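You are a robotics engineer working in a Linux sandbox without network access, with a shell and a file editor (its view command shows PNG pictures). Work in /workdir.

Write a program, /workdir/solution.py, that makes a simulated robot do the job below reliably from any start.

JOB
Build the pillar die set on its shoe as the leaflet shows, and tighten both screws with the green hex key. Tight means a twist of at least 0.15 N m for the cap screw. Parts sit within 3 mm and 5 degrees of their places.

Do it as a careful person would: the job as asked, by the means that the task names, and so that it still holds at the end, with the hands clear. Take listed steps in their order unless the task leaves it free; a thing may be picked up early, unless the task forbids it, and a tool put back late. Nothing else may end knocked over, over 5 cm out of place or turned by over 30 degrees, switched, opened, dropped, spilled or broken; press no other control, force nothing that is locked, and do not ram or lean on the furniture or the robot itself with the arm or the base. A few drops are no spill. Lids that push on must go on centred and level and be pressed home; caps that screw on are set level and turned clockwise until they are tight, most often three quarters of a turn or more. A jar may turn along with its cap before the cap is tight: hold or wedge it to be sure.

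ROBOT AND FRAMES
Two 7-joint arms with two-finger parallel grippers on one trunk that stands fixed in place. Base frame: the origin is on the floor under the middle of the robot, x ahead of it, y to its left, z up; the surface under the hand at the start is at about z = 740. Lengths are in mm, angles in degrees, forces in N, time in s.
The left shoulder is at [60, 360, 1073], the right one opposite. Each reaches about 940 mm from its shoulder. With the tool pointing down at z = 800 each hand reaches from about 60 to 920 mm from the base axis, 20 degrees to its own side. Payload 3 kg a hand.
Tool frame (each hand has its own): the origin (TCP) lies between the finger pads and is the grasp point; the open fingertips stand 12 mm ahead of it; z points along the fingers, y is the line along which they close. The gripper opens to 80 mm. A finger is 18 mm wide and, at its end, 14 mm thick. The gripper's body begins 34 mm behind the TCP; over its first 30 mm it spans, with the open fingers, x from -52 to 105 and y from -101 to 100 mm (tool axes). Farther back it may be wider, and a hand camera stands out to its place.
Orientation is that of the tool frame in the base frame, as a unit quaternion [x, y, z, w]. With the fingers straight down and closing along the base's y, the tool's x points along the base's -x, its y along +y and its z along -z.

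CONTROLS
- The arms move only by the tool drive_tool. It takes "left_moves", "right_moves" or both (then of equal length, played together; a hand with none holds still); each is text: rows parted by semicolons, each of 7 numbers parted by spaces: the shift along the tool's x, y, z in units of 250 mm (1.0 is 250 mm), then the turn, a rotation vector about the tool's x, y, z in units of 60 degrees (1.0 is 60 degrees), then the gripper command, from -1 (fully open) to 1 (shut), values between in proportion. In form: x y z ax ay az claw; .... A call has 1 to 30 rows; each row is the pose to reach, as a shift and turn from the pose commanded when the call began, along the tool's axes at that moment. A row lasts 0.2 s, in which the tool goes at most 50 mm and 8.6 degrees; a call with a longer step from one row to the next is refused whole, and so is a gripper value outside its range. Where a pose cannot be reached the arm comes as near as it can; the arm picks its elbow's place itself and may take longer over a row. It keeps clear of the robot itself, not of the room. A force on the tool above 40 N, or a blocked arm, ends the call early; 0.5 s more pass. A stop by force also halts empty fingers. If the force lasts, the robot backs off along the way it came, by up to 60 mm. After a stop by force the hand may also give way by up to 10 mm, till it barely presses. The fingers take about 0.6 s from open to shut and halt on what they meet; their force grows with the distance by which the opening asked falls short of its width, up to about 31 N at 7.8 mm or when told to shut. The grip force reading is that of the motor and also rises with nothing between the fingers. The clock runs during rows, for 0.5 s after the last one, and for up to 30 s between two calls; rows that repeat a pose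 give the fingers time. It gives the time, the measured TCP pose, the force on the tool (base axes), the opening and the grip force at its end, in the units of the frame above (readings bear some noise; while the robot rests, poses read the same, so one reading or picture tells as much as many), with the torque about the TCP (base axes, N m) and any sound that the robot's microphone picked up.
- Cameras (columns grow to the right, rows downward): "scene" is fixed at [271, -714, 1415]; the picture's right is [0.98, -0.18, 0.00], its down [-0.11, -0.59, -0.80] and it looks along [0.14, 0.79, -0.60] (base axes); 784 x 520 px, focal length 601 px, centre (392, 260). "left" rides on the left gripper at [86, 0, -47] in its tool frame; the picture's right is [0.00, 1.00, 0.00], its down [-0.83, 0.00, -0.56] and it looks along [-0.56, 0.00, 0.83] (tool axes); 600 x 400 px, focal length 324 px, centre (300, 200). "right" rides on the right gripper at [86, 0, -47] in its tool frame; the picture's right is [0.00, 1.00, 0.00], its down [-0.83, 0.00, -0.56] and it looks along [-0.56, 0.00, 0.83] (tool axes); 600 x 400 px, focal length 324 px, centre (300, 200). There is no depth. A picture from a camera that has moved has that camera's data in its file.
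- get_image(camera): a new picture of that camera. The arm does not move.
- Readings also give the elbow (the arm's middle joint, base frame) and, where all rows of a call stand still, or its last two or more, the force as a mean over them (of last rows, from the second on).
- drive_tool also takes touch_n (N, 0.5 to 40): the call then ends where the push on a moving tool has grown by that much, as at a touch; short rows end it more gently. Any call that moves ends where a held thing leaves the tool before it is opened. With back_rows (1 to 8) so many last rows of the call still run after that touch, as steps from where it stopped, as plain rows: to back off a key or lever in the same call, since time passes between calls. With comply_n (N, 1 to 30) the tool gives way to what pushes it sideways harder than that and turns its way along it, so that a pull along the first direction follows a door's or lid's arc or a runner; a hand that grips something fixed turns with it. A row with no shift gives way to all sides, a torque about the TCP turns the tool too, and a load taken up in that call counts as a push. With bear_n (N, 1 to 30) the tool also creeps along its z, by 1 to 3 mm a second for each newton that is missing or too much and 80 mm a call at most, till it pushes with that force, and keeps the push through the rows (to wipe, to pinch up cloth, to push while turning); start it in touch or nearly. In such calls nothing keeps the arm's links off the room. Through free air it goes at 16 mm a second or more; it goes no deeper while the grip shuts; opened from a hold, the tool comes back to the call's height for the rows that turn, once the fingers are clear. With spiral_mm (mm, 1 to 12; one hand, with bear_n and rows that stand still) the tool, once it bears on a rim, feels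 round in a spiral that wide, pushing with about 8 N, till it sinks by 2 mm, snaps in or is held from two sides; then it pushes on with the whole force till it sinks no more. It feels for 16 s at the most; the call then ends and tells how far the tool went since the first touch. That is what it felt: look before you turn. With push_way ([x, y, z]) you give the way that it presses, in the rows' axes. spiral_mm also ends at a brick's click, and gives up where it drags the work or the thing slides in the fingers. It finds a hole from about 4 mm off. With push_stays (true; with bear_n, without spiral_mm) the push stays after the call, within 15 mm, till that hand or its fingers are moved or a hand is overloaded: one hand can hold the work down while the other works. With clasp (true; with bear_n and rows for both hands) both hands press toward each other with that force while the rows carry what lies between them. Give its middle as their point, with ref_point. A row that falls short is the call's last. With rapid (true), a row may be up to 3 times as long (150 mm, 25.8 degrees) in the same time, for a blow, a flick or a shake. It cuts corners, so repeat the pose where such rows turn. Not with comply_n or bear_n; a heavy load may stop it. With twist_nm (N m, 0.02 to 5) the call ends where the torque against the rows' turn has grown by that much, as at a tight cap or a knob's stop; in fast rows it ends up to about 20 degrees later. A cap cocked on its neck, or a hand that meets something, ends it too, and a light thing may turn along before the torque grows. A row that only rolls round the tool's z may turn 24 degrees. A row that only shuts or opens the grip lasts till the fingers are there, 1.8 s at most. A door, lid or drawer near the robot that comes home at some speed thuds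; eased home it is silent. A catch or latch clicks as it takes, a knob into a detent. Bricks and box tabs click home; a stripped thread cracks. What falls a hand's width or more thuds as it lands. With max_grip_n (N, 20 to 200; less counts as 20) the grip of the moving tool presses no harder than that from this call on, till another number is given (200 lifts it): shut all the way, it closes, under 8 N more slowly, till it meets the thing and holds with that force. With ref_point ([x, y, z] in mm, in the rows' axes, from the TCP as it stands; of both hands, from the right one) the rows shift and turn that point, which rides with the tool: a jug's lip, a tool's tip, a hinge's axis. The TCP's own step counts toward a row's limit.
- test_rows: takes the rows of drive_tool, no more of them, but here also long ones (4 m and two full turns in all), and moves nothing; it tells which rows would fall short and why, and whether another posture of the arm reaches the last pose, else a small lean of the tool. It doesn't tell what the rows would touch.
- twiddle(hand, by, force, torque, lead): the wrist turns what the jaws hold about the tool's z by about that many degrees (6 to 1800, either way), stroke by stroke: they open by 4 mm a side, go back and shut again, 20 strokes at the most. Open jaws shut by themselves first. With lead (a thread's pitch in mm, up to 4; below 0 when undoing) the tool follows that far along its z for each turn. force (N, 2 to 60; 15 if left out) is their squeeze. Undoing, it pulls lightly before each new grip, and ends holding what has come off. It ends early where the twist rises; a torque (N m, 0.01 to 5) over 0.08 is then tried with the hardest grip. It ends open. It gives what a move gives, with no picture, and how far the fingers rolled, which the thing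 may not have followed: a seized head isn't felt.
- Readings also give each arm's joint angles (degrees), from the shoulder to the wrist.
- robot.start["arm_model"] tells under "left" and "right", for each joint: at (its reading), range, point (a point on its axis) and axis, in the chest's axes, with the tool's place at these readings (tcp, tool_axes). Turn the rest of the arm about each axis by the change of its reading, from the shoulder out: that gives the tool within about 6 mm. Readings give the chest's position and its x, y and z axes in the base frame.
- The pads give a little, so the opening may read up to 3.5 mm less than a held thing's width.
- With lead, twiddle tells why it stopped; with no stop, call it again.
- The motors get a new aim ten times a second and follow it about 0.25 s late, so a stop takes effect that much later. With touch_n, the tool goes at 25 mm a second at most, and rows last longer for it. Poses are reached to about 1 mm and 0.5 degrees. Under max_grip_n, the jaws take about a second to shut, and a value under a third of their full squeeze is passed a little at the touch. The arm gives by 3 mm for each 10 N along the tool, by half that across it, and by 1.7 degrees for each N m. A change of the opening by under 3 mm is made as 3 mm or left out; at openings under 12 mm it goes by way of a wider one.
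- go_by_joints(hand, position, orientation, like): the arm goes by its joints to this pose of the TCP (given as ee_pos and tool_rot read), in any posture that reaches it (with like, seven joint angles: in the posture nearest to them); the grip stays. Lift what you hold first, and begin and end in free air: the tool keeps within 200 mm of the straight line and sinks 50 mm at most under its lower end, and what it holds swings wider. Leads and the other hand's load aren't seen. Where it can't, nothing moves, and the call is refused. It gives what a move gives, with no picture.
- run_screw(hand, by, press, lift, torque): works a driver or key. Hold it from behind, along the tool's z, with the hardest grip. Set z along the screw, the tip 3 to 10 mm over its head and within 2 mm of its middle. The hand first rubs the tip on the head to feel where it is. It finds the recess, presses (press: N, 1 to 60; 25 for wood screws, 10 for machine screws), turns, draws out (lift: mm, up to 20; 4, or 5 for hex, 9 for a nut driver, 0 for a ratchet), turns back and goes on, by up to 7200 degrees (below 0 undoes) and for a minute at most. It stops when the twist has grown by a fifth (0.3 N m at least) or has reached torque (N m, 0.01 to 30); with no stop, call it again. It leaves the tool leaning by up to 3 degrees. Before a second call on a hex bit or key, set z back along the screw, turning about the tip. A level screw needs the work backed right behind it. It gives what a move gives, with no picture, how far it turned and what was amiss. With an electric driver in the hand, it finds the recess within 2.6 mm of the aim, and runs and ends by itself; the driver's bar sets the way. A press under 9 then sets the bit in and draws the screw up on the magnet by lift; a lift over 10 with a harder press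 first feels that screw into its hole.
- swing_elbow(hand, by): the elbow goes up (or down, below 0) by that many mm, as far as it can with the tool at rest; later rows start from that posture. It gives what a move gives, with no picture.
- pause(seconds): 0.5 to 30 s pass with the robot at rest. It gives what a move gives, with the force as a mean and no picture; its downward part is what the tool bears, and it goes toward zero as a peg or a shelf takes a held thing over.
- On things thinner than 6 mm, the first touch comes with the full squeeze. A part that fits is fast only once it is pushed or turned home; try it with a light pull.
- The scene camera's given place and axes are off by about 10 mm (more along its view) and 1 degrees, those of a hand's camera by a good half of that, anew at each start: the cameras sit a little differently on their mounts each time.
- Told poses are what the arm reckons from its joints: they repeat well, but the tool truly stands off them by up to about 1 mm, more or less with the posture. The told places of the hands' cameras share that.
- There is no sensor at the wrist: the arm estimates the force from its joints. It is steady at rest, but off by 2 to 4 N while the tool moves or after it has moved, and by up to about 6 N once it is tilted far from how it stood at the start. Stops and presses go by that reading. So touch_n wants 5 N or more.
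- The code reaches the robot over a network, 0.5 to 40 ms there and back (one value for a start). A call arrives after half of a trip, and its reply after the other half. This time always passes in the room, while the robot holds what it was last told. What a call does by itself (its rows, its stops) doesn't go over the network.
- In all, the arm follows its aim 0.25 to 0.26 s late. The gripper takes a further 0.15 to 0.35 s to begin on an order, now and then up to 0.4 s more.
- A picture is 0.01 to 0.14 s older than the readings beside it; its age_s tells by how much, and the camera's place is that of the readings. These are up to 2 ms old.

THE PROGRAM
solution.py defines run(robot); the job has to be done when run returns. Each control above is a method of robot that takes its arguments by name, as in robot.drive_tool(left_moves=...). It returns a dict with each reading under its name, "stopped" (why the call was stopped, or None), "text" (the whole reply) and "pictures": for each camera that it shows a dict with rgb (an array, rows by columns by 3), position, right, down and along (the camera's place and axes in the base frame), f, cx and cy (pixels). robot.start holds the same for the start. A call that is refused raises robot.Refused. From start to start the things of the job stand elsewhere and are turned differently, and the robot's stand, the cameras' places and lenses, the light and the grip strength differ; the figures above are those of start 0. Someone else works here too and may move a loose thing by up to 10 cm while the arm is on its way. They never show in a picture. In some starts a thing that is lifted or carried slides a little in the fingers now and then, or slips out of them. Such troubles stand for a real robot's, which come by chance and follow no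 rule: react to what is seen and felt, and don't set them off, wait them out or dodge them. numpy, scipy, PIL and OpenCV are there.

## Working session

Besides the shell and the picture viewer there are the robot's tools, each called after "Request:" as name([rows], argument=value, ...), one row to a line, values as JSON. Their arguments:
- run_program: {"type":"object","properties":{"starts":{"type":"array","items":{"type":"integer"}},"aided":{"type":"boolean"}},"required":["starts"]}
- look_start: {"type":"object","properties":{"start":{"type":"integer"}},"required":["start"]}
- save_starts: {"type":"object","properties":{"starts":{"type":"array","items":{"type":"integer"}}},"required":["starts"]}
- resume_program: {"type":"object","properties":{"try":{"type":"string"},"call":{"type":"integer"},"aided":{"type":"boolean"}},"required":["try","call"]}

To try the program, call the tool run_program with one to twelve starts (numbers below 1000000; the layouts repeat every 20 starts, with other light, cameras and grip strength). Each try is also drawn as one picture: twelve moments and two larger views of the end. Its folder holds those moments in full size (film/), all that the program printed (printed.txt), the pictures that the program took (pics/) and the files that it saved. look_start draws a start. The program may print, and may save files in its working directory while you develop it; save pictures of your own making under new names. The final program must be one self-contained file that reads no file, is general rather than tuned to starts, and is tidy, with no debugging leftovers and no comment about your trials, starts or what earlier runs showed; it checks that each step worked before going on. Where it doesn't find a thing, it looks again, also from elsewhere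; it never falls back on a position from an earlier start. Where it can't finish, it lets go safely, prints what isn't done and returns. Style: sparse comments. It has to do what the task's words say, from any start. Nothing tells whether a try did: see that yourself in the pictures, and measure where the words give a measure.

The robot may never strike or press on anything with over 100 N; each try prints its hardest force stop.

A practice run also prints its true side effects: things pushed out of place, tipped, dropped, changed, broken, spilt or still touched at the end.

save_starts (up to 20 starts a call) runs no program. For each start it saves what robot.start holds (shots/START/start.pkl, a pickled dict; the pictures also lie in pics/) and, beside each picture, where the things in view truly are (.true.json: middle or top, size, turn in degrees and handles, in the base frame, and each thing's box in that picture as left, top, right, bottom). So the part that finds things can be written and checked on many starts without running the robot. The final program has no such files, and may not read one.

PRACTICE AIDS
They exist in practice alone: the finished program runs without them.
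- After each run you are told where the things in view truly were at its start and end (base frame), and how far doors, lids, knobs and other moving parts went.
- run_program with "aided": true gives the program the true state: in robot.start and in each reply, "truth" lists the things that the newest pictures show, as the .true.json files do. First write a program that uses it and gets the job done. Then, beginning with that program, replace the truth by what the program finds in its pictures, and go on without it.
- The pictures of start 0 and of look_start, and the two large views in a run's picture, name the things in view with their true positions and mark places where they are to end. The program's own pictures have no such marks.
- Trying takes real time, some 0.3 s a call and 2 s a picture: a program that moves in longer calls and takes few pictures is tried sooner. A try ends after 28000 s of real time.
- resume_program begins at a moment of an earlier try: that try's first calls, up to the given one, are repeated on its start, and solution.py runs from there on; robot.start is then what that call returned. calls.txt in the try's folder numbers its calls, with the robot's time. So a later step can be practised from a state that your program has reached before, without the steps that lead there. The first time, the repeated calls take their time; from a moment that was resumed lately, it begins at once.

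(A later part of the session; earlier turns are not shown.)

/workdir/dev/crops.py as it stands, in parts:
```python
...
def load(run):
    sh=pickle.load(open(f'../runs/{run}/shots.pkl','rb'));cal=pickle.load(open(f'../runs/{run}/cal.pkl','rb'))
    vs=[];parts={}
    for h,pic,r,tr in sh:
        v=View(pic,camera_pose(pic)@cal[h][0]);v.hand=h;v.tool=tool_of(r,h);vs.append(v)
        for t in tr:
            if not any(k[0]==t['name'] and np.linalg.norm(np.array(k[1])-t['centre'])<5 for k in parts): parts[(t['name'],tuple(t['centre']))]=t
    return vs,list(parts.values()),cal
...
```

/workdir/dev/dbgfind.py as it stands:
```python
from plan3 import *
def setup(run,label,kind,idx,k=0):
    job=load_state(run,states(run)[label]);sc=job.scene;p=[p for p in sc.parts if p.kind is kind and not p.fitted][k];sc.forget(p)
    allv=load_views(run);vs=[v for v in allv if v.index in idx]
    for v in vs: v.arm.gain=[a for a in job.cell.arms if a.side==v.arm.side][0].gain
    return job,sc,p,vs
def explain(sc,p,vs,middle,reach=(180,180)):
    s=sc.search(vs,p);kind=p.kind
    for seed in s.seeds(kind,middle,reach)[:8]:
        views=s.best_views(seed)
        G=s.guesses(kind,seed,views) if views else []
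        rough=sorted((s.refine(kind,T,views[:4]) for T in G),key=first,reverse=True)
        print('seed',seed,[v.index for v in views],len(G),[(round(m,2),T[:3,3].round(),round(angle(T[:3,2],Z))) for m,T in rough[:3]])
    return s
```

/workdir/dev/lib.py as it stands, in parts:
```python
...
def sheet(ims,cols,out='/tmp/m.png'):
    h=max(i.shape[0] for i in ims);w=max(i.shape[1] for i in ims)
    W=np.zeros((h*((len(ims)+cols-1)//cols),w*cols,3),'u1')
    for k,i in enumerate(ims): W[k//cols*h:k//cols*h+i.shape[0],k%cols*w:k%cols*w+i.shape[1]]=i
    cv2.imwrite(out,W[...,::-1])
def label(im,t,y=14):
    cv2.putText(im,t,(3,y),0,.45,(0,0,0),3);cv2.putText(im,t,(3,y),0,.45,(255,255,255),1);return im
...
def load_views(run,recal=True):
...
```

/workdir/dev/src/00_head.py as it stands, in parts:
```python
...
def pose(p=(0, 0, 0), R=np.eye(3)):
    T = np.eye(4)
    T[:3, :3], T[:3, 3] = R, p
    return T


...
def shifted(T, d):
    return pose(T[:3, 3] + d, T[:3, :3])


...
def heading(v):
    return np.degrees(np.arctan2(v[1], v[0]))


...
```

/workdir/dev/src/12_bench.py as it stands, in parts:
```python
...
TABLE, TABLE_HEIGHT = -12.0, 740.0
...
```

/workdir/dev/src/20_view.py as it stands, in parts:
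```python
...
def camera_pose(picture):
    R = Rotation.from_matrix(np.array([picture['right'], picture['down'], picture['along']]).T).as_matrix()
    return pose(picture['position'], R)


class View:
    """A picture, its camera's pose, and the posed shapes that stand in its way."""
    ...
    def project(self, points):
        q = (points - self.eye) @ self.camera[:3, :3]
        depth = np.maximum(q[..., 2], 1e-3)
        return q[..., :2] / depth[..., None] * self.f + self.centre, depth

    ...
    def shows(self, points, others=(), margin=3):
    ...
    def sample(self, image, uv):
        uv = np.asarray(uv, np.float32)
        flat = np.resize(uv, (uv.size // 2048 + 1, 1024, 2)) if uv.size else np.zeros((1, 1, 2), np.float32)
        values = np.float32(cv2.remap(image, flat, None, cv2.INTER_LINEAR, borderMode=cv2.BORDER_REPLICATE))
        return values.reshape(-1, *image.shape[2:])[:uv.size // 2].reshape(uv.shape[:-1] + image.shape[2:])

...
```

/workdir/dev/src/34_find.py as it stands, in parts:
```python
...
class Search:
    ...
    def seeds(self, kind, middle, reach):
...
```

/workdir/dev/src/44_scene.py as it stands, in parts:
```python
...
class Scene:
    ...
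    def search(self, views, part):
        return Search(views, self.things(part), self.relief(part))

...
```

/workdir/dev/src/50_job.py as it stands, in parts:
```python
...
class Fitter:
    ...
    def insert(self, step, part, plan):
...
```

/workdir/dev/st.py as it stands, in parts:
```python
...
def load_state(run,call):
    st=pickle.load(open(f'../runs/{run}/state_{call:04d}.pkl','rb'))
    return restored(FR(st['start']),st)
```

```bash
cd /workdir/dev; export OMP_NUM_THREADS=1; cat > /tmp/d1.py <<'E'
import sys; sys.path.insert(0,'/workdir/dev')
from dbgfind import *
run='025_start148'
job=load_state(run,60);sc=job.scene
for p in sc.parts: print(p.kind.name, None if p.pose is None else p.pose[:3,3].round())
allv=load_views(run)
for v in allv: v.arm.gain=[a for a in job.cell.arms if a.side==v.arm.side][0].gain
p=[p for p in sc.parts if p.pose is None][0]
for idx in (range(1,19),range(19,29)):
    vs=[v for v in allv if v.index in idx]
    s=sc.search(vs,p)
    print([x.round() for x in s.seeds(p.kind,(0,0),(270,420))])
    explain(sc,p,vs,(0,0),(270,420))
E
python3 /tmp/d1.py
```

```text
hex key [ 102. -262.   65.]
guide pillar [102. 217.  56.]
guide pillar [102. 262.  56.]
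dowel [102. 143.  23.]
dowel [102. 177.  23.]
blue top plate [92. -0.  7.]
spring [ -4. 212.  25.]
spring [ 30. 258.  25.]
stripper bridge [-141. -101.    5.]
guide bush [ 55. 141.  15.]
guide bush [-117.   93.   15.]
shank plate [  20. -264.   19.]
die plate [-126.  224.    6.]
punch [-154. -264.   -4.]
cap screw [138.  90.  -7.]
cap screw None
die button [-97.  30.  10.]
[array([-270.,  354.,   -6.]), array([-270.,  297.,   -6.]), array([-270.,  387.,   -6.]), array([-270.,  249.,   -6.]), array([-270.,  177.,   -6.]), array([-270.,  276.,   -6.]), array([-270.,    0.,   -6.]), array([-240., -183.,   -6.]), array([-234.,   78.,   -6.]), array([-243.,   36.,   -6.]), array([-243., -117.,   -6.]), array([-231.,   54.,   -6.]), array([-243.,  -60.,   -6.]), array([-243.,  -24.,   -6.]), array([-243.,  -93.,   -6.]), array([-243.,  135.,   -6.]), array([-264.,  417.,   -6.]), array([-246.,  174.,   -6.]), array([-225.,  276.,   -6.]), array([-243., -222.,   -6.]), array([-228., -258.,   -6.]), array([-225.,  225.,   -6.]), array([-270., -420.,   -6.]), array([-270., -264.,   -6.]), array([-270.,  138.,   -6.]), array([-228., -303.,   -6.]), array([-222., -420.,   -6.]), array([-135., -237.,   -6.]), array([-222.,  198.,   -6.]), array([-219., -108.,   -6.]), array([-213., -153.,   -6.]), array([  39., -231.,    6.]), array([-222.,  330.,   -6.]), array([-93., 207.,  18.]), array([  42., -291.,   -6.]), array([-222., -354.,   -6.]), array([ 111., -291.,   -6.]), array([-120., -123.,    6.]), array([-243.,  381.,   -6.]), array([135.,  84.,   6.]), array([-99., 231.,   6.]), array([-126.,  267.,    6.])]
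seed [-270.    354.     -5.65] [6, 8, 4] 14 [(0.18, array([-264.,  340.,   -0.]), 107), (0.16, array([-264.,  338.,    0.]), 111), (0.15, array([-266.,  339.,   -1.]), 114)]
seed [-270.    297.     -5.65] [9, 6, 8] 14 [(0.13, array([-289.,  297.,  -13.]), 92), (0.12, array([-284.,  293.,  -11.]), 81), (0.11, array([-289.,  307.,  -13.]), 92)]
seed [-270.    387.     -5.65] [8, 4, 6] 14 [(0.19, array([-264.,  378.,    0.]), 104), (0.19, array([-264.,  370.,    0.]), 108), (0.19, array([-264.,  372.,    0.]), 105)]
seed [-270.    249.     -5.65] [9, 6, 11, 8, 16] 14 [(0.12, array([-289.,  256.,  -13.]), 85), (0.12, array([-289.,  252.,  -13.]), 83), (0.1, array([-289.,  251.,  -13.]), 82)]
seed [-270.    177.     -5.65] [9, 6, 11, 16, 8] 14 [(0.13, array([-280.,  175.,   -5.]), 59), (0.12, array([-282.,  166.,   -9.]), 99), (0.11, array([-279.,  170.,   -4.]), 63)]
seed [-270.    276.     -5.65] [9, 6, 8, 11] 14 [(0.13, array([-279.,  281.,   -7.]), 114), (0.13, array([-289.,  284.,  -12.]), 81), (0.11, array([-282.,  276.,   -3.]), 76)]
seed [-270.      0.     -5.65] [14, 4, 11, 3, 2] 14 [(0.12, array([-264.,  -14.,   -8.]), 73), (0.12, array([-265.,  -16.,   -7.]), 101), (0.11, array([-264.,  -12.,   -8.]), 72)]
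seed [-240.   -183.     -5.65] [15, 18, 3, 2, 7] 14 [(0.14, array([-248., -182.,   -4.]), 96), (0.13, array([-249., -183.,   -3.]), 86), (0.12, array([-253., -194.,   -6.]), 90)]
[array([-270.,  -21.,   -6.]), array([-225., -168.,   -6.]), array([-270.,    3.,   -6.]), array([-270.,   90.,   -6.]), array([-270.,  231.,   -6.]), array([-252., -138.,   -6.]), array([-240.,  150.,   -6.]), array([-270.,  -81.,   -6.]), array([-270., -222.,   -6.]), array([-270.,  321.,   -6.]), array([-270.,  279.,   -6.]), array([-270.,  306.,   -6.]), array([-270.,  357.,   -6.]), array([-270.,  336.,   -6.]), array([-270.,  381.,   -6.]), array([-270.,  399.,   -6.]), array([-258., -261.,   -6.]), array([-132., -234.,   -6.]), array([-270., -195.,   -6.]), array([-225., -225.,   -6.]), array([-222.,  240.,   -6.]), array([-222., -339.,   -6.]), array([-222., -306.,   -6.]), array([-243.,   30.,   -6.]), array([-270., -330.,   -6.]), array([-123., -120.,    6.]), array([-234.,  -45.,   -6.]), array([-219.,  -12.,   -6.]), array([-237.,   -9.,   -6.]), array([-234.,  -99.,   -6.]), array([  45., -291.,   -6.]), array([-216.,    9.,   -6.]), array([-126.,  -87.,    6.]), array([ 114., -291.,   -6.]), array([-222.,   96.,   -6.]), array([-129.,  267.,    6.]), array([ -24., -291.,   -6.]), array([   3., -291.,   -6.]), array([ -66., -291.,   -6.]), array([ 66., 129.,   6.]), array([-234.,   54.,   -6.]), array([-129.,   72.,    6.]), array([-129.,  -63.,    6.]), array([-129.,  177.,    6.])]
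seed [-270.    -21.     -5.65] [20, 25, 27, 26] 14 [(0.19, array([-263.,  -37.,    1.]), 106), (0.15, array([-263.,  -38.,    1.]), 103), (0.13, array([-276.,  -25.,   -5.]), 76)]
seed [-225.   -168.     -5.65] [28, 25, 27] 13 [(0.2, array([-235., -170.,    5.]), 170), (0.19, array([-233., -161.,   -3.]), 82), (0.18, array([-235., -161.,   -5.]), 95)]
seed [-270.      3.     -5.65] [20, 25, 27, 26] 14 [(0.18, array([-263.,  -13.,    1.]), 104), (0.16, array([-264.,  -13.,    1.]), 106), (0.13, array([-272.,  -12.,   -4.]), 81)]
seed [-270.     90.     -5.65] [20, 24, 25, 27] 14 [(0.14, array([-263.,   75.,    3.]), 18), (0.11, array([-265.,   77.,   -4.]), 78), (0.1, array([-275.,   78.,   -7.]), 97)]
seed [-270.    231.     -5.65] [23, 21] 14 [(0.18, array([-252.,  230.,   -2.]), 66), (0.17, array([-261.,  229.,    3.]), 107), (0.14, array([-258.,  226.,   -5.]), 94)]
seed [-252.   -138.     -5.65] [28, 25, 27] 14 [(0.18, array([-242., -150.,    2.]), 60), (0.17, array([-245., -153.,   -4.]), 98), (0.17, array([-244., -149.,   -3.]), 84)]
seed [-240.    150.     -5.65] [20, 21, 23] 14 [(0.29, array([-227.,  142.,   -5.]), 108), (0.21, array([-227.,  142.,   -7.]), 70), (0.18, array([-224.,  141.,   -5.]), 66)]
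seed [-270.    -81.     -5.65] [20, 25, 26, 21, 19] 14 [(0.23, array([-263.,  -70.,    2.]), 108), (0.21, array([-263.,  -73.,    2.]), 107), (0.19, array([-263.,  -67.,    2.]), 105)]
```

```bash
cd /workdir/dev; export OMP_NUM_THREADS=1; cat > /tmp/d2.py <<'E'
import sys; sys.path.insert(0,'/workdir/dev')
from lib import *
ims=[]
for k in range(20):
    f=glob.glob(f'/workdir/shots/{k}/pics/*scene.png')[0]
    im=cv2.imread(f)[...,::-1]
    ims.append(label(np.ascontiguousarray(cv2.resize(im,None,fx=0.5,fy=0.5,interpolation=cv2.INTER_AREA)),str(k)))
sheet(ims,4,'/tmp/m.png')
E
python3 /tmp/d2.py; cat src/20_view*
```

```text
# ---------------------------------------------------------------- pictures and edge fitting

SLOPE_UNIT = 4096


def camera_pose(picture):
    R = Rotation.from_matrix(np.array([picture['right'], picture['down'], picture['along']]).T).as_matrix()
    return pose(picture['position'], R)


class View:
    """A picture, its camera's pose, and the posed shapes that stand in its way."""

    def __init__(self, picture, camera, screens=()):
        self.rgb = np.asarray(picture['rgb'], np.uint8)
        self.f, self.centre = picture['f'], np.array([picture['cx'], picture['cy']]) - 0.5
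        self.size = np.array(self.rgb.shape[1::-1])
        self.camera, self.screens, self.maps = camera, list(screens), {}
        smooth = cv2.GaussianBlur(self.rgb.astype(np.float32), (0, 0), 0.6)
        level = cv2.GaussianBlur(self.rgb.mean(2), (0, 0), 5)[..., None] + 25
        self.slopes = [np.int16(np.round(SLOPE_UNIT * cv2.Sobel(smooth, cv2.CV_32F, *d) / (8 * level))) for d in ((1, 0), (0, 1))]

    @property
    def eye(self):
        return self.camera[:3, 3]

    def relocate(self):
        """Follows a new calibration of the arm that took the picture."""
        change = inv(self.arm.bench) @ self.told @ self.arm.lens @ inv(self.camera)
        self.camera, self.screens = change @ self.camera, [(shape, change @ T) for shape, T in self.screens]

    def project(self, points):
        q = (points - self.eye) @ self.camera[:3, :3]
        depth = np.maximum(q[..., 2], 1e-3)
        return q[..., :2] / depth[..., None] * self.f + self.centre, depth

    def rays(self, uv):
        d = (np.asarray(uv, float) - self.centre) / self.f
        return np.concatenate([d, np.ones(d.shape[:-1] + (1,))], -1) @ self.camera[:3, :3].T

    def on_level(self, uv, z):
        rays = self.rays(uv)
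        return self.eye + rays * ((z - self.eye[2]) / np.minimum(rays[..., 2:], -1e-3))

    def shows(self, points, others=(), margin=3):
        uv, depth = self.project(points)
        seen = (depth > 20) & ((uv > margin) & (uv < self.size - 1 - margin)).all(-1)
        middle = points.mean(0) if len(points) else self.eye
        extent = np.linalg.norm(points - middle, axis=1).max() if len(points) else 0
        sight = middle - self.eye
        for shape, T, grow in [(*s, 2.0) for s in self.screens] + [(*o, -0.4) for o in others]:
            along = np.clip((T[:3, 3] - self.eye) @ sight / max(sight @ sight, 1e-9), 0, 1)
            if np.linalg.norm(self.eye + along * sight - T[:3, 3]) < shape.radius + extent + 3:
                back = inv(T)
                seen &= ~shape.hides(apply(back, self.eye), apply(back, points), grow)
        return seen

    def sample(self, image, uv):
        uv = np.asarray(uv, np.float32)
        flat = np.resize(uv, (uv.size // 2048 + 1, 1024, 2)) if uv.size else np.zeros((1, 1, 2), np.float32)
        values = np.float32(cv2.remap(image, flat, None, cv2.INTER_LINEAR, borderMode=cv2.BORDER_REPLICATE))
        return values.reshape(-1, *image.shape[2:])[:uv.size // 2].reshape(uv.shape[:-1] + image.shape[2:])

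    def strength(self, uv, normal):
        """How strong an edge with that normal is at uv (points by offsets by 2)."""
        gx, gy = (self.sample(g, uv) / SLOPE_UNIT for g in self.slopes)
        nx, ny = normal[:, :1, None], normal[:, 1:, None]
        across, along = gx * nx + gy * ny, gy * nx - gx * ny
        return np.maximum(np.sqrt(dot(across, across)) - 0.5 * np.sqrt(dot(along, along)), 0)

    def trace(self, shape, T, others=()):
        """A posed shape's visible edges: points, pixels, pixel normals, pixels per mm along them, kinds."""
        P, tangent, outward, kind = shape.outline(apply(inv(T), self.eye))
        P = apply(T, P)
        seen = self.shows(P, others)
        P, tangent, outward, kind = P[seen], tangent[seen] @ T[:3, :3].T, outward[seen] @ T[:3, :3].T, kind[seen]
        uv, depth = self.project(P)
        R = self.camera[:3, :3]
        J = (self.f * R.T[:2] - (uv - self.centre)[..., None] * R.T[2]) / depth[:, None, None]
        normal = unit(np.einsum('nij,nj->ni', J, tangent)[:, ::-1] * [1, -1])
        lever = np.einsum('ni,nij->nj', normal, J)
        sign = np.where(dot(lever, outward) < 0, -1, 1)[:, None]
        return P, uv, normal * sign, lever * sign, kind

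    def match(self, shape, T, reach, others=()):
        """For each visible edge point its twist Jacobian, pixels to the picture's edge and weight; the most that these could sum to."""
        P, uv, normal, lever, kind = self.trace(shape, T, others)
        if len(P) < 4:
            return np.zeros((0, 6)), np.zeros(0), np.zeros(0), 0
        steps = np.arange(-np.ceil(reach) - 1, np.ceil(reach) + 2)
        s = self.strength(uv[:, None] + steps[:, None] * normal[:, None], normal)
        left, mid, right = s[:, :-2], s[:, 1:-1], s[:, 2:]
        worth = np.where((mid >= left) & (mid > right), mid / (mid + 0.1), 0) * np.exp(-(steps[1:-1] / reach) ** 2)
        best, each = worth.argmax(1), np.arange(len(P))
        left, mid, right = left[each, best], mid[each, best], right[each, best]
        miss = steps[1:-1][best] + 0.5 * (right - left) / np.maximum(2 * mid - left - right, 1e-9)
        full = np.where(kind == 1, 0.4, 1)
        weight = np.where(worth[each, best] > 0, np.clip((mid - 0.012) / 0.06, 0, 1), 0) * full
        return np.c_[lever, cross(P - T[:3, 3], lever)], np.where(weight > 0, miss, 0), weight, full.sum()


def stiffness(mm, degrees, axes=np.eye(4)):
    R = block_diag(axes[:3, :3], axes[:3, :3])
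    return R * np.r_[np.broadcast_to(mm, 3), np.radians(np.broadcast_to(degrees, 3))] ** -2.0 @ R.T


def fit(shape, T, views, prior, others=(), reaches=(5, 4, 3, 2, 2, 2), home=None):
    """Moves T onto the views' edges, held to home by the prior. Gives the pose and what the views tell of it."""
    home = T if home is None else home
    for reach in reaches:
        matches = [v.match(shape, T, reach, others) for v in views]
        step = np.zeros(6)
        for _ in range(3):
            H, g = np.zeros((6, 6)), np.zeros(6)
            for J, miss, weight, _ in matches:
                w = weight / (1 + ((miss - J @ step) / (0.3 * reach)) ** 2)
                H, g = H + J.T @ (J * w[:, None]), g + J.T @ (w * miss)
            step = np.linalg.solve(H + prior, g - prior @ twist_between(home, T))
        T = nudged(T, step)
    return T, H


def adjust(views, free, fixed, others=(), reaches=(5, 4, 3, 2, 2, 2)):
    """Fits the free bodies (shape, pose, prior) and the views' cameras together, held by the fixed bodies."""
    homes = [T for _, T, _ in free] + [v.camera for v in views]
    prior = block_diag(*[K for _, _, K in free], *[stiffness(0.8, 0.2)] * len(views))
    poses = list(homes)
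    for reach in reaches:
        bodies, rows = [(shape, T) for (shape, _, _), T in zip(free, poses)] + fixed, []
        for (k, view), (i, (shape, T)) in itertools.product(enumerate(views, len(free)), enumerate(bodies)):
            J, miss, weight, _ = view.match(shape, T, reach, [*bodies[:i], *bodies[i + 1:], *others])
            whole = np.zeros((len(J), len(homes), 6))
            whole[:, k] = -np.c_[J[:, :3], J[:, 3:] + cross(T[:3, 3] - view.eye, J[:, :3])]
            if i < len(free):
                whole[:, i] = J
            rows.append((whole.reshape(len(J), len(prior)), miss, weight))
        J, miss, weight = (np.concatenate(column) for column in zip(*rows))
        pull, step = prior @ np.ravel([twist_between(a, b) for a, b in zip(homes, poses)]), np.zeros(len(prior))
        for _ in range(3):
            w = weight / (1 + ((miss - J @ step) / (0.3 * reach)) ** 2)
            step = np.linalg.solve(J.T @ (J * w[:, None]) + prior, J.T @ (w * miss) - pull)
        poses = [nudged(T, twist) for T, twist in zip(poses, step.reshape(-1, 6))]
        for view, T in zip(views, poses[len(free):]):
            view.camera = T
    note('   adjust cams', [(v.index, twist_between(a, v.camera) * [1, 1, 1, 57.3, 57.3, 57.3]) for v, a in zip(views, homes[len(free):])])  # dev
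    return poses[:len(free)]


def slide(shape, T, view, reach, others=()):
    """T shifted across the view, by up to reach pixels, to where its edges fit best."""
    P, uv, normal, _, _ = view.trace(shape, T, others)
    if len(P) < 4:
        return T
    some = slice(None, None, 1 + len(P) // 250)
    grid = np.linspace(-reach, reach, 2 * int(reach / 1.5) + 1)
    shifts = np.stack(np.meshgrid(grid, grid), -1).reshape(-1, 2)
    s = view.strength(uv[some, None] + shifts, normal[some])
    du, dv = shifts[(s / (s + 0.06)).mean(0).argmax()]
    return shifted(T, view.camera[:3, :3] @ [du, dv, 0] * view.project(P.mean(0))[1] / view.f)


def support(shape, T, views, others=()):
    """The share of a posed shape's edges that the views show."""
    matches = [v.match(shape, T, 2, others) for v in views]
    return sum(weight @ np.exp(-miss ** 2) for _, miss, weight, _ in matches) / (sum(m[3] for m in matches) + 10)
```

View /tmp/m.png

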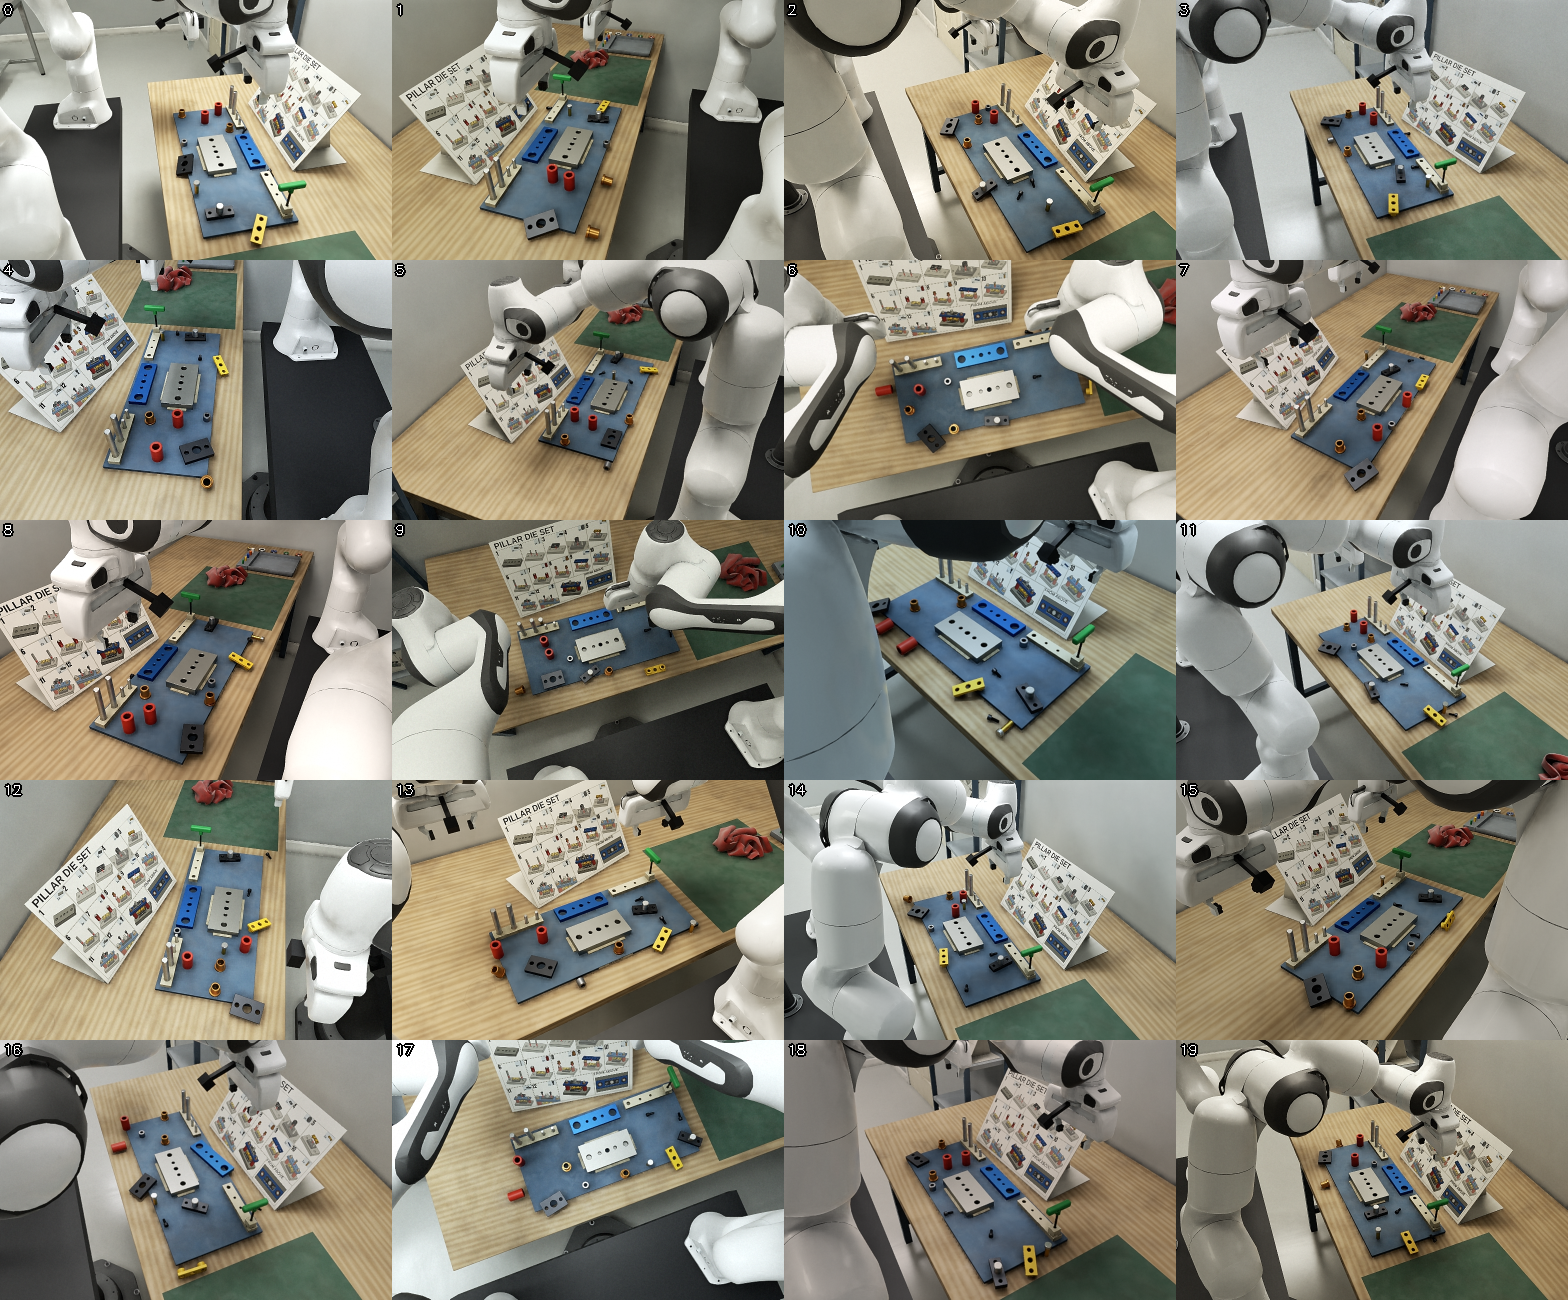

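```bash
cd /workdir/dev; export OMP_NUM_THREADS=1; cat > /tmp/d3.py <<'E'
import sys; sys.path.insert(0,'/workdir/dev')
from lib import *
ims=[]
runs=sorted(os.path.basename(r) for r in glob.glob('/workdir/runs/02[45]_*'))
for run in runs:
    vs=[v for v in load_views(run) if 1<=v.index<=18]
    x,y=np.mgrid[500:-400:-4,800:-800:-4]
    P=np.stack([x,y,0*x+TABLE],-1).astype(float)
    st=[]
    for v in vs:
        uv,d=v.project(P);ok=v.shows(P.reshape(-1,3)).reshape(x.shape)
        c=v.sample(v.rgb,uv);c[~ok]=np.nan;st.append(c)
    im=np.nan_to_num(np.nanmedian(st,0)).astype('u1')
    im=np.ascontiguousarray(im)
    for xx in(-200,): cv2.line(im,(0,(500-xx)//4),(10,(500-xx)//4),(255,0,0))
    b=vs[0].arm.bench
    ims.append(label(im,'%s %d %d %.0f'%(run[-3:],b[0,3],b[1,3],heading(b[:3,0]))))
sheet(ims,4,'/tmp/m.png')
E
python3 /tmp/d3.py 2>&1 | grep -v -i warn
```

```text
  im=np.nan_to_num(np.nanmedian(st,0)).astype('u1')
```

View /tmp/m.png

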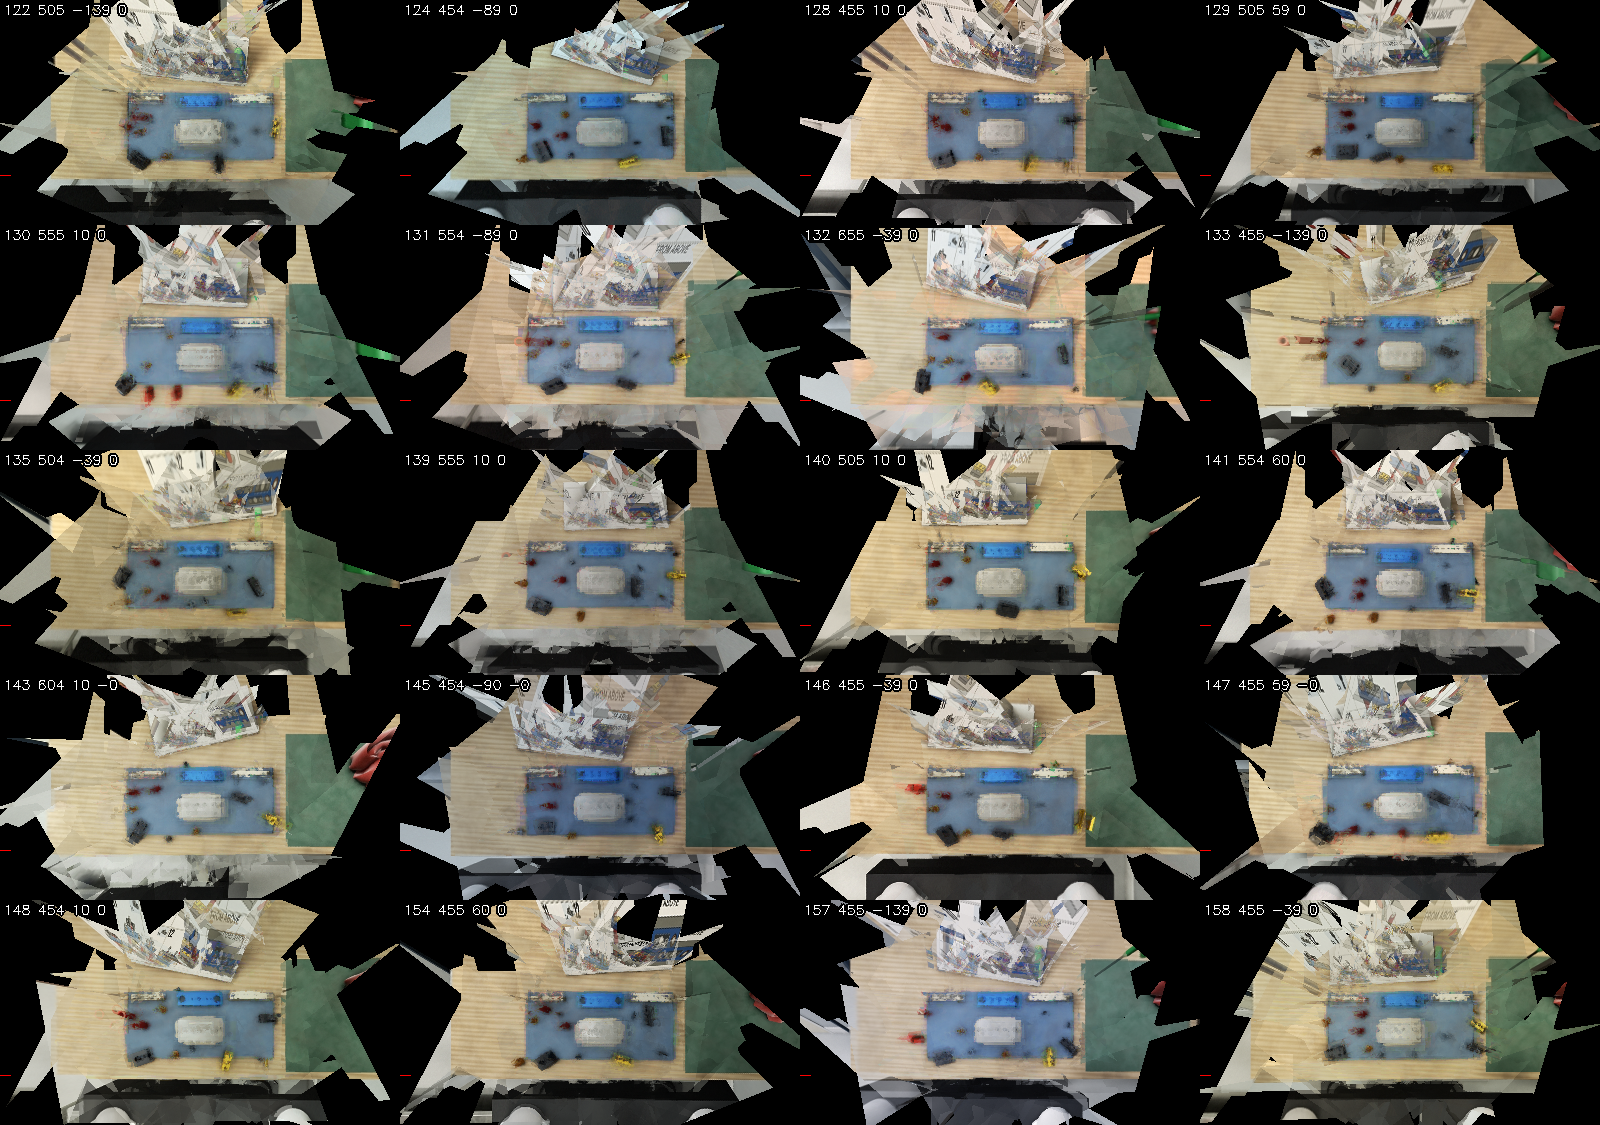

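```bash
cd /workdir/dev; export OMP_NUM_THREADS=1; sed -n 160,270p ../runs/025_start148/log.txt | cut -c1-220 | grep -E 'force|travel|picture|spot' | head -50; cat > /tmp/d4.py <<'E'
import sys; sys.path.insert(0,'/workdir/dev')
from lib import *
ims=[]
for k in (0,2,3,11,14,18,19,5):
    st=pickle.load(open(f'/workdir/shots/{k}/start.pkl','rb'))
    T={}
    for f in glob.glob(f'/workdir/shots/{k}/pics/*.true.json'):
        for t in json.load(open(f))['things']: T[(t['name'],tuple(t['centre']))]=t
    o=np.array(max((t for t in T.values() if t['name']=='guide pillar'),key=lambda t:t['centre'][1])['centre'])-[102,262,57]
    pic=st['pictures']['scene'];v=View(pic,shifted(camera_pose(pic),-o))
    im=v.rgb.copy()
    def line(a,b,c):
        uv=v.project(np.array([a,b],float))[0].round().astype(int);cv2.line(im,tuple(uv[0]),tuple(uv[1]),c,1,cv2.LINE_AA)
    line([-215,595,-12],[-215,-500,-12],(255,0,0));line([-215,595,-12],[530,595,-12],(255,0,0))
    for x in (100,200,300,400): line([x,640,-752],[x,640,400],(0,255,0) if x!=200 else (255,0,255))
    ims.append(label(im,str(k)))
sheet(ims[:6],2,'/tmp/m.png')
E
python3 /tmp/d4.py
```

```text
 208.0 c98 picture 30 left
 210.2 c98 spot cap screw 0.32 (array([-218.9 ,  232.9 ,  -11.11]), 87.6) [29, 30]
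 210.4 c98 travel left [151.72 523.25 227.9 ] level 228.0 228.0 spacing 480.0 [ -12.   10.   -6.  120.    1.   50. -138.]
 216.7 c101 picture 31 left
 216.9 c101 travel left [ -0.81 464.74 227.9 ] level 228.0 228.0 spacing 480.0 [-16. -16.  -0. 151.  -0.  45. -36.]
 222.0 c104 picture 32 left
 223.1 c104 spot cap screw 0.51 (array([307.69, 620.62,  -5.32]), 90.5) [31, 32]
 223.3 c104 travel left [272.17 607.08 124.12] level 228.0 124.0 spacing 482.0 [-17.  42.  -5.  86.   4.  52.  -4.]
 232.5 c107 picture 33 left
 232.7 c107 travel left [300.52 657.96 124.12] level 123.0 124.0 spacing 483.0 [ -24.   52.    1.   69.   -1.   60. -104.]
 235.0 c108 left t 173.7 at [275.56 621.69 120.83] F [-2.1 -1.8 -0.5] w 80.0 q [-19.  41.  -4.  89.   4.  45. -30.] stopped (left hand): the force on the tool passed its limit at 44 N (the readings are from after the sto
 236.0 c109 left t 174.7 at [273.76 622.12 136.33] F [-1.2  0.1 -0.7] w 80.0 q [-19.  40.  -4.  88.   4.  48. -30.] stopped in row 2 (left hand): the force on the tool passed its limit at 40 N (the readings are from afte
 236.0 c109 travel left [313.73 658.16 124.12] level 136.0 124.0 spacing 486.0 [ -24.   55.   -0.   63.   -0.   62. -124.]
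 237.4 c110 left t 176.0 at [273.36 629.42 133.42] F [-4.   0.3 -0.3] w 80.0 q [-20.  39.  -3.  91.   4.  42. -38.] stopped (left hand): the force on the tool passed its limit at 40 N (the readings are from after the sto
 238.3 c111 travel left [307.39 622.22 129.68] level 174.0 130.0 spacing 482.0 [ -16.   45.   -4.   82.  -15.   46. -108.]
 239.9 c112 left t 178.3 at [271.98 648.28 167.68] F [-0.4 -0.  -2.4] w 80.0 q [-24.  35.  -1.  95.   5.  37. -60.] stopped (left hand): the force on the tool passed its limit at 58 N (the readings are from after the sto
 240.8 c113 travel left [307.96 622.23 129.68] level 209.0 130.0 spacing 487.0 [ -19.   43.   -1.   86.  -16.   39. -128.]
 242.2 c114 left t 180.6 at [270.59 665.25 206.35] F [-2.2  0.4 -2.5] w 80.0 q [-27.  32.   1.  94.   3.  39. -72.] stopped (left hand): the force on the tool passed its limit at 41 N (the readings are from after the sto
 243.7 c115 left t 181.5 at [270.09 666.2  238.05] F [-0.3  0.5 -0.3] w 80.0 q [-27.  30.   1.  93.   2.  41. -72.] stopped in row 2 (left hand): the force on the tool passed its limit at 40 N (the readings are from afte
 243.7 c115 travel left [327.2  587.99 124.12] level 238.0 124.0 spacing 461.0 [ -6.  53. -19.  68.  17.  61.  94.]
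 246.2 c116 left t 183.8 at [289.98 646.94 210.28] F [-0.3 -1.  -0.5] w 80.0 q [-20.  35.  -5.  88.   6.  44. -27.] stopped (left hand): the force on the tool passed its limit at 40 N (the readings are from after the sto
 246.7 c117 left t 184.5 at [289.98 646.94 210.48] F [-2.5 -1.1 -1.2] w 80.0 q [-20.  35.  -5.  88.   6.  44. -27.] stopped in row 1 (left hand): the force on the tool passed its limit at 40 N (the readings are from afte
 246.7 c117 travel left [306.86 622.02 129.68] level 210.0 130.0 spacing 484.0 [-16.  48.  -3.  75. -17.  56. -88.]
 247.6 c118 left t 185.5 at [289.98 647.04 209.38] F [-0.5 -0.3  1.3] w 80.0 q [-20.  35.  -4.  89.   5.  44. -29.] stopped (left hand): the force on the tool passed its limit at 40 N (the readings are from after the sto
 248.6 c119 travel left [308.95 619.59 129.68] level 249.0 130.0 spacing 486.0 [-21.  49.  -4.  74.  22.  58.  84.]
 250.0 c120 left t 187.8 at [294.07 639.89 242.  ] F [-2.  -1.9  0.1] w 80.0 q [-18.  33.  -6.  87.   6.  48. -19.] stopped (left hand): the force on the tool passed its limit at 40 N (the readings are from after the sto
 250.9 c121 left t 188.6 at [293.57 639.5  245.2 ] F [-0.9 -1.3 -1.3] w 80.0 q [-18.  33.  -6.  86.   7.  48. -19.] stopped in row 2 (left hand): the force on the tool passed its limit at 40 N (the readings are from afte
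 250.9 c121 travel left [308.49 622.04 129.68] level 245.0 130.0 spacing 484.0 [ -20.   42.   -0.   89.   -9.   34. -154.]
 252.2 c122 left t 189.8 at [293.87 639.5  242.4 ] F [-1.4  0.1 -0.1] w 80.0 q [-19.  33.  -5.  87.   6.  47. -23.] stopped (left hand): the force on the tool passed its limit at 40 N (the readings are from after the sto
 253.3 c123 travel left [314.86 583.29 124.12] level 281.0 124.0 spacing 479.0 [-14.  49.  -7.  74.   6.  57.  79.]
 255.0 c124 left t 191.9 at [293.77 638.76 280.9 ] F [ 1.5  0.3 -0.4] w 80.0 q [-19.  31.  -6.  85.   6.  52. -22.] stopped (left hand): the force on the tool passed its limit at 40 N (the readings are from after the sto
 256.0 c125 travel left [326.2  653.83 124.12] level 320.0 124.0 spacing 484.0 [ -22.   58.   -2.   57.    2.   65. -144.]
 257.4 c126 left t 194.2 at [296.48 645.53 317.59] F [-2.7 -0.9 -0.3] w 80.0 q [-20.  28.  -4.  84.   5.  52. -31.] stopped (left hand): the force on the tool passed its limit at 40 N (the readings are from after the sto
 258.7 c127 travel left [300.52 657.96 124.12] level 356.0 124.0 spacing 485.0 [ -24.   52.    1.   69.   -1.   60. -104.]
 260.4 c128 left t 196.6 at [295.48 649.29 351.98] F [1.1 0.3 0.3] w 80.0 q [-20.  26.  -5.  83.   3.  53. -32.] stopped (left hand): the force on the tool passed its limit at 44 N (the readings are from after the stop);
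 261.7 c129 travel left [313.73 658.16 124.12] level 391.0 124.0 spacing 485.0 [ -24.   55.   -0.   63.   -0.   62. -124.]
 263.1 c130 left t 198.7 at [292.78 655.05 385.47] F [-1.8 -0.1  0.7] w 80.0 q [-20.  24.  -5.  82.   2.  53. -32.] stopped (left hand): the force on the tool passed its limit at 53 N (the readings are from after the sto
 264.2 c131 left t 199.7 at [291.48 655.37 397.47] F [ 0.2  0.8 -1.4] w 80.0 q [-20.  24.  -5.  80.   2.  56. -33.] stopped in row 2 (left hand): the force on the tool passed its limit at 40 N (the readings are from afte
 264.2 c131 travel left [307.39 622.22 129.68] level 397.0 130.0 spacing 482.0 [ -16.   45.   -4.   82.  -15.   46. -108.]
 265.6 c132 left t 200.8 at [289.09 659.16 390.66] F [-6.6 -2.3 -0.6] w 80.0 q [-20.  23.  -6.  83.  -0.  52. -35.] stopped (left hand): the force on the tool passed its limit at 41 N (the readings are from after the sto
 266.7 c133 travel left [307.96 622.23 129.68] level 421.0 130.0 spacing 484.0 [ -19.   43.   -1.   86.  -16.   39. -128.]
 269.0 c134 left t 202.9 at [283.99 662.11 418.26] F [-10.81  -7.99  -0.29] w 78.7 q [-20.  23.  -5.  79.  -2.  57. -40.] stopped (left hand): the force on the tool passed its limit at 47 N (the readings are from after t
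 270.1 c135 left t 204.0 at [281.39 662.45 437.96] F [-1.9 -0.6  0.2] w 80.0 q [-20.  24.  -5.  73.  -1.  64. -40.] stopped in row 2 (left hand): the force on the tool passed its limit at 41 N (the readings are from afte
 270.1 c135 travel left [306.86 622.02 129.68] level 438.0 130.0 spacing 484.0 [-16.  48.  -3.  75. -17.  56. -88.]
 271.4 c136 left t 205.1 at [279.49 664.44 431.65] F [-12.7   -5.19   1.21] w 78.7 q [-19.  23.  -6.  76.  -4.  61. -41.] stopped (left hand): the force on the tool passed its limit at 43 N (the readings are from after t
 272.5 c137 travel left [308.49 622.04 129.68] level 470.0 130.0 spacing 485.0 [ -20.   42.   -0.   89.   -9.   34. -154.]
 273.8 c138 left t 207.3 at [285.49 666.89 461.25] F [-0.2 -2.  -0.9] w 80.0 q [-20.  26.  -5.  68.  -4.  68. -46.] stopped (left hand): the force on the tool passed its limit at 40 N (the readings are from after the sto
 274.7 c139 travel left [326.2  653.83 124.12] level 501.0 124.0 spacing 486.0 [ -22.   58.   -2.   57.    2.   65. -144.]
 275.7 c140 left t 209.3 at [287.19 669.95 497.14] F [-14.4   -2.39  -1.  ] w 80.0 q [-21.  27.  -4.  61.  -3.  71. -51.] stopped (left hand): the force on the tool passed its limit at 40 N (the readings are from after t
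 276.6 c141 left t 210.2 at [287.39 669.48 511.14] F [-2.4 -1.9  1.3] w 80.0 q [-21.  27.  -4.  60.  -2.  72. -51.] stopped in row 2 (left hand): the force on the tool passed its limit at 48 N (the readings are from afte
```

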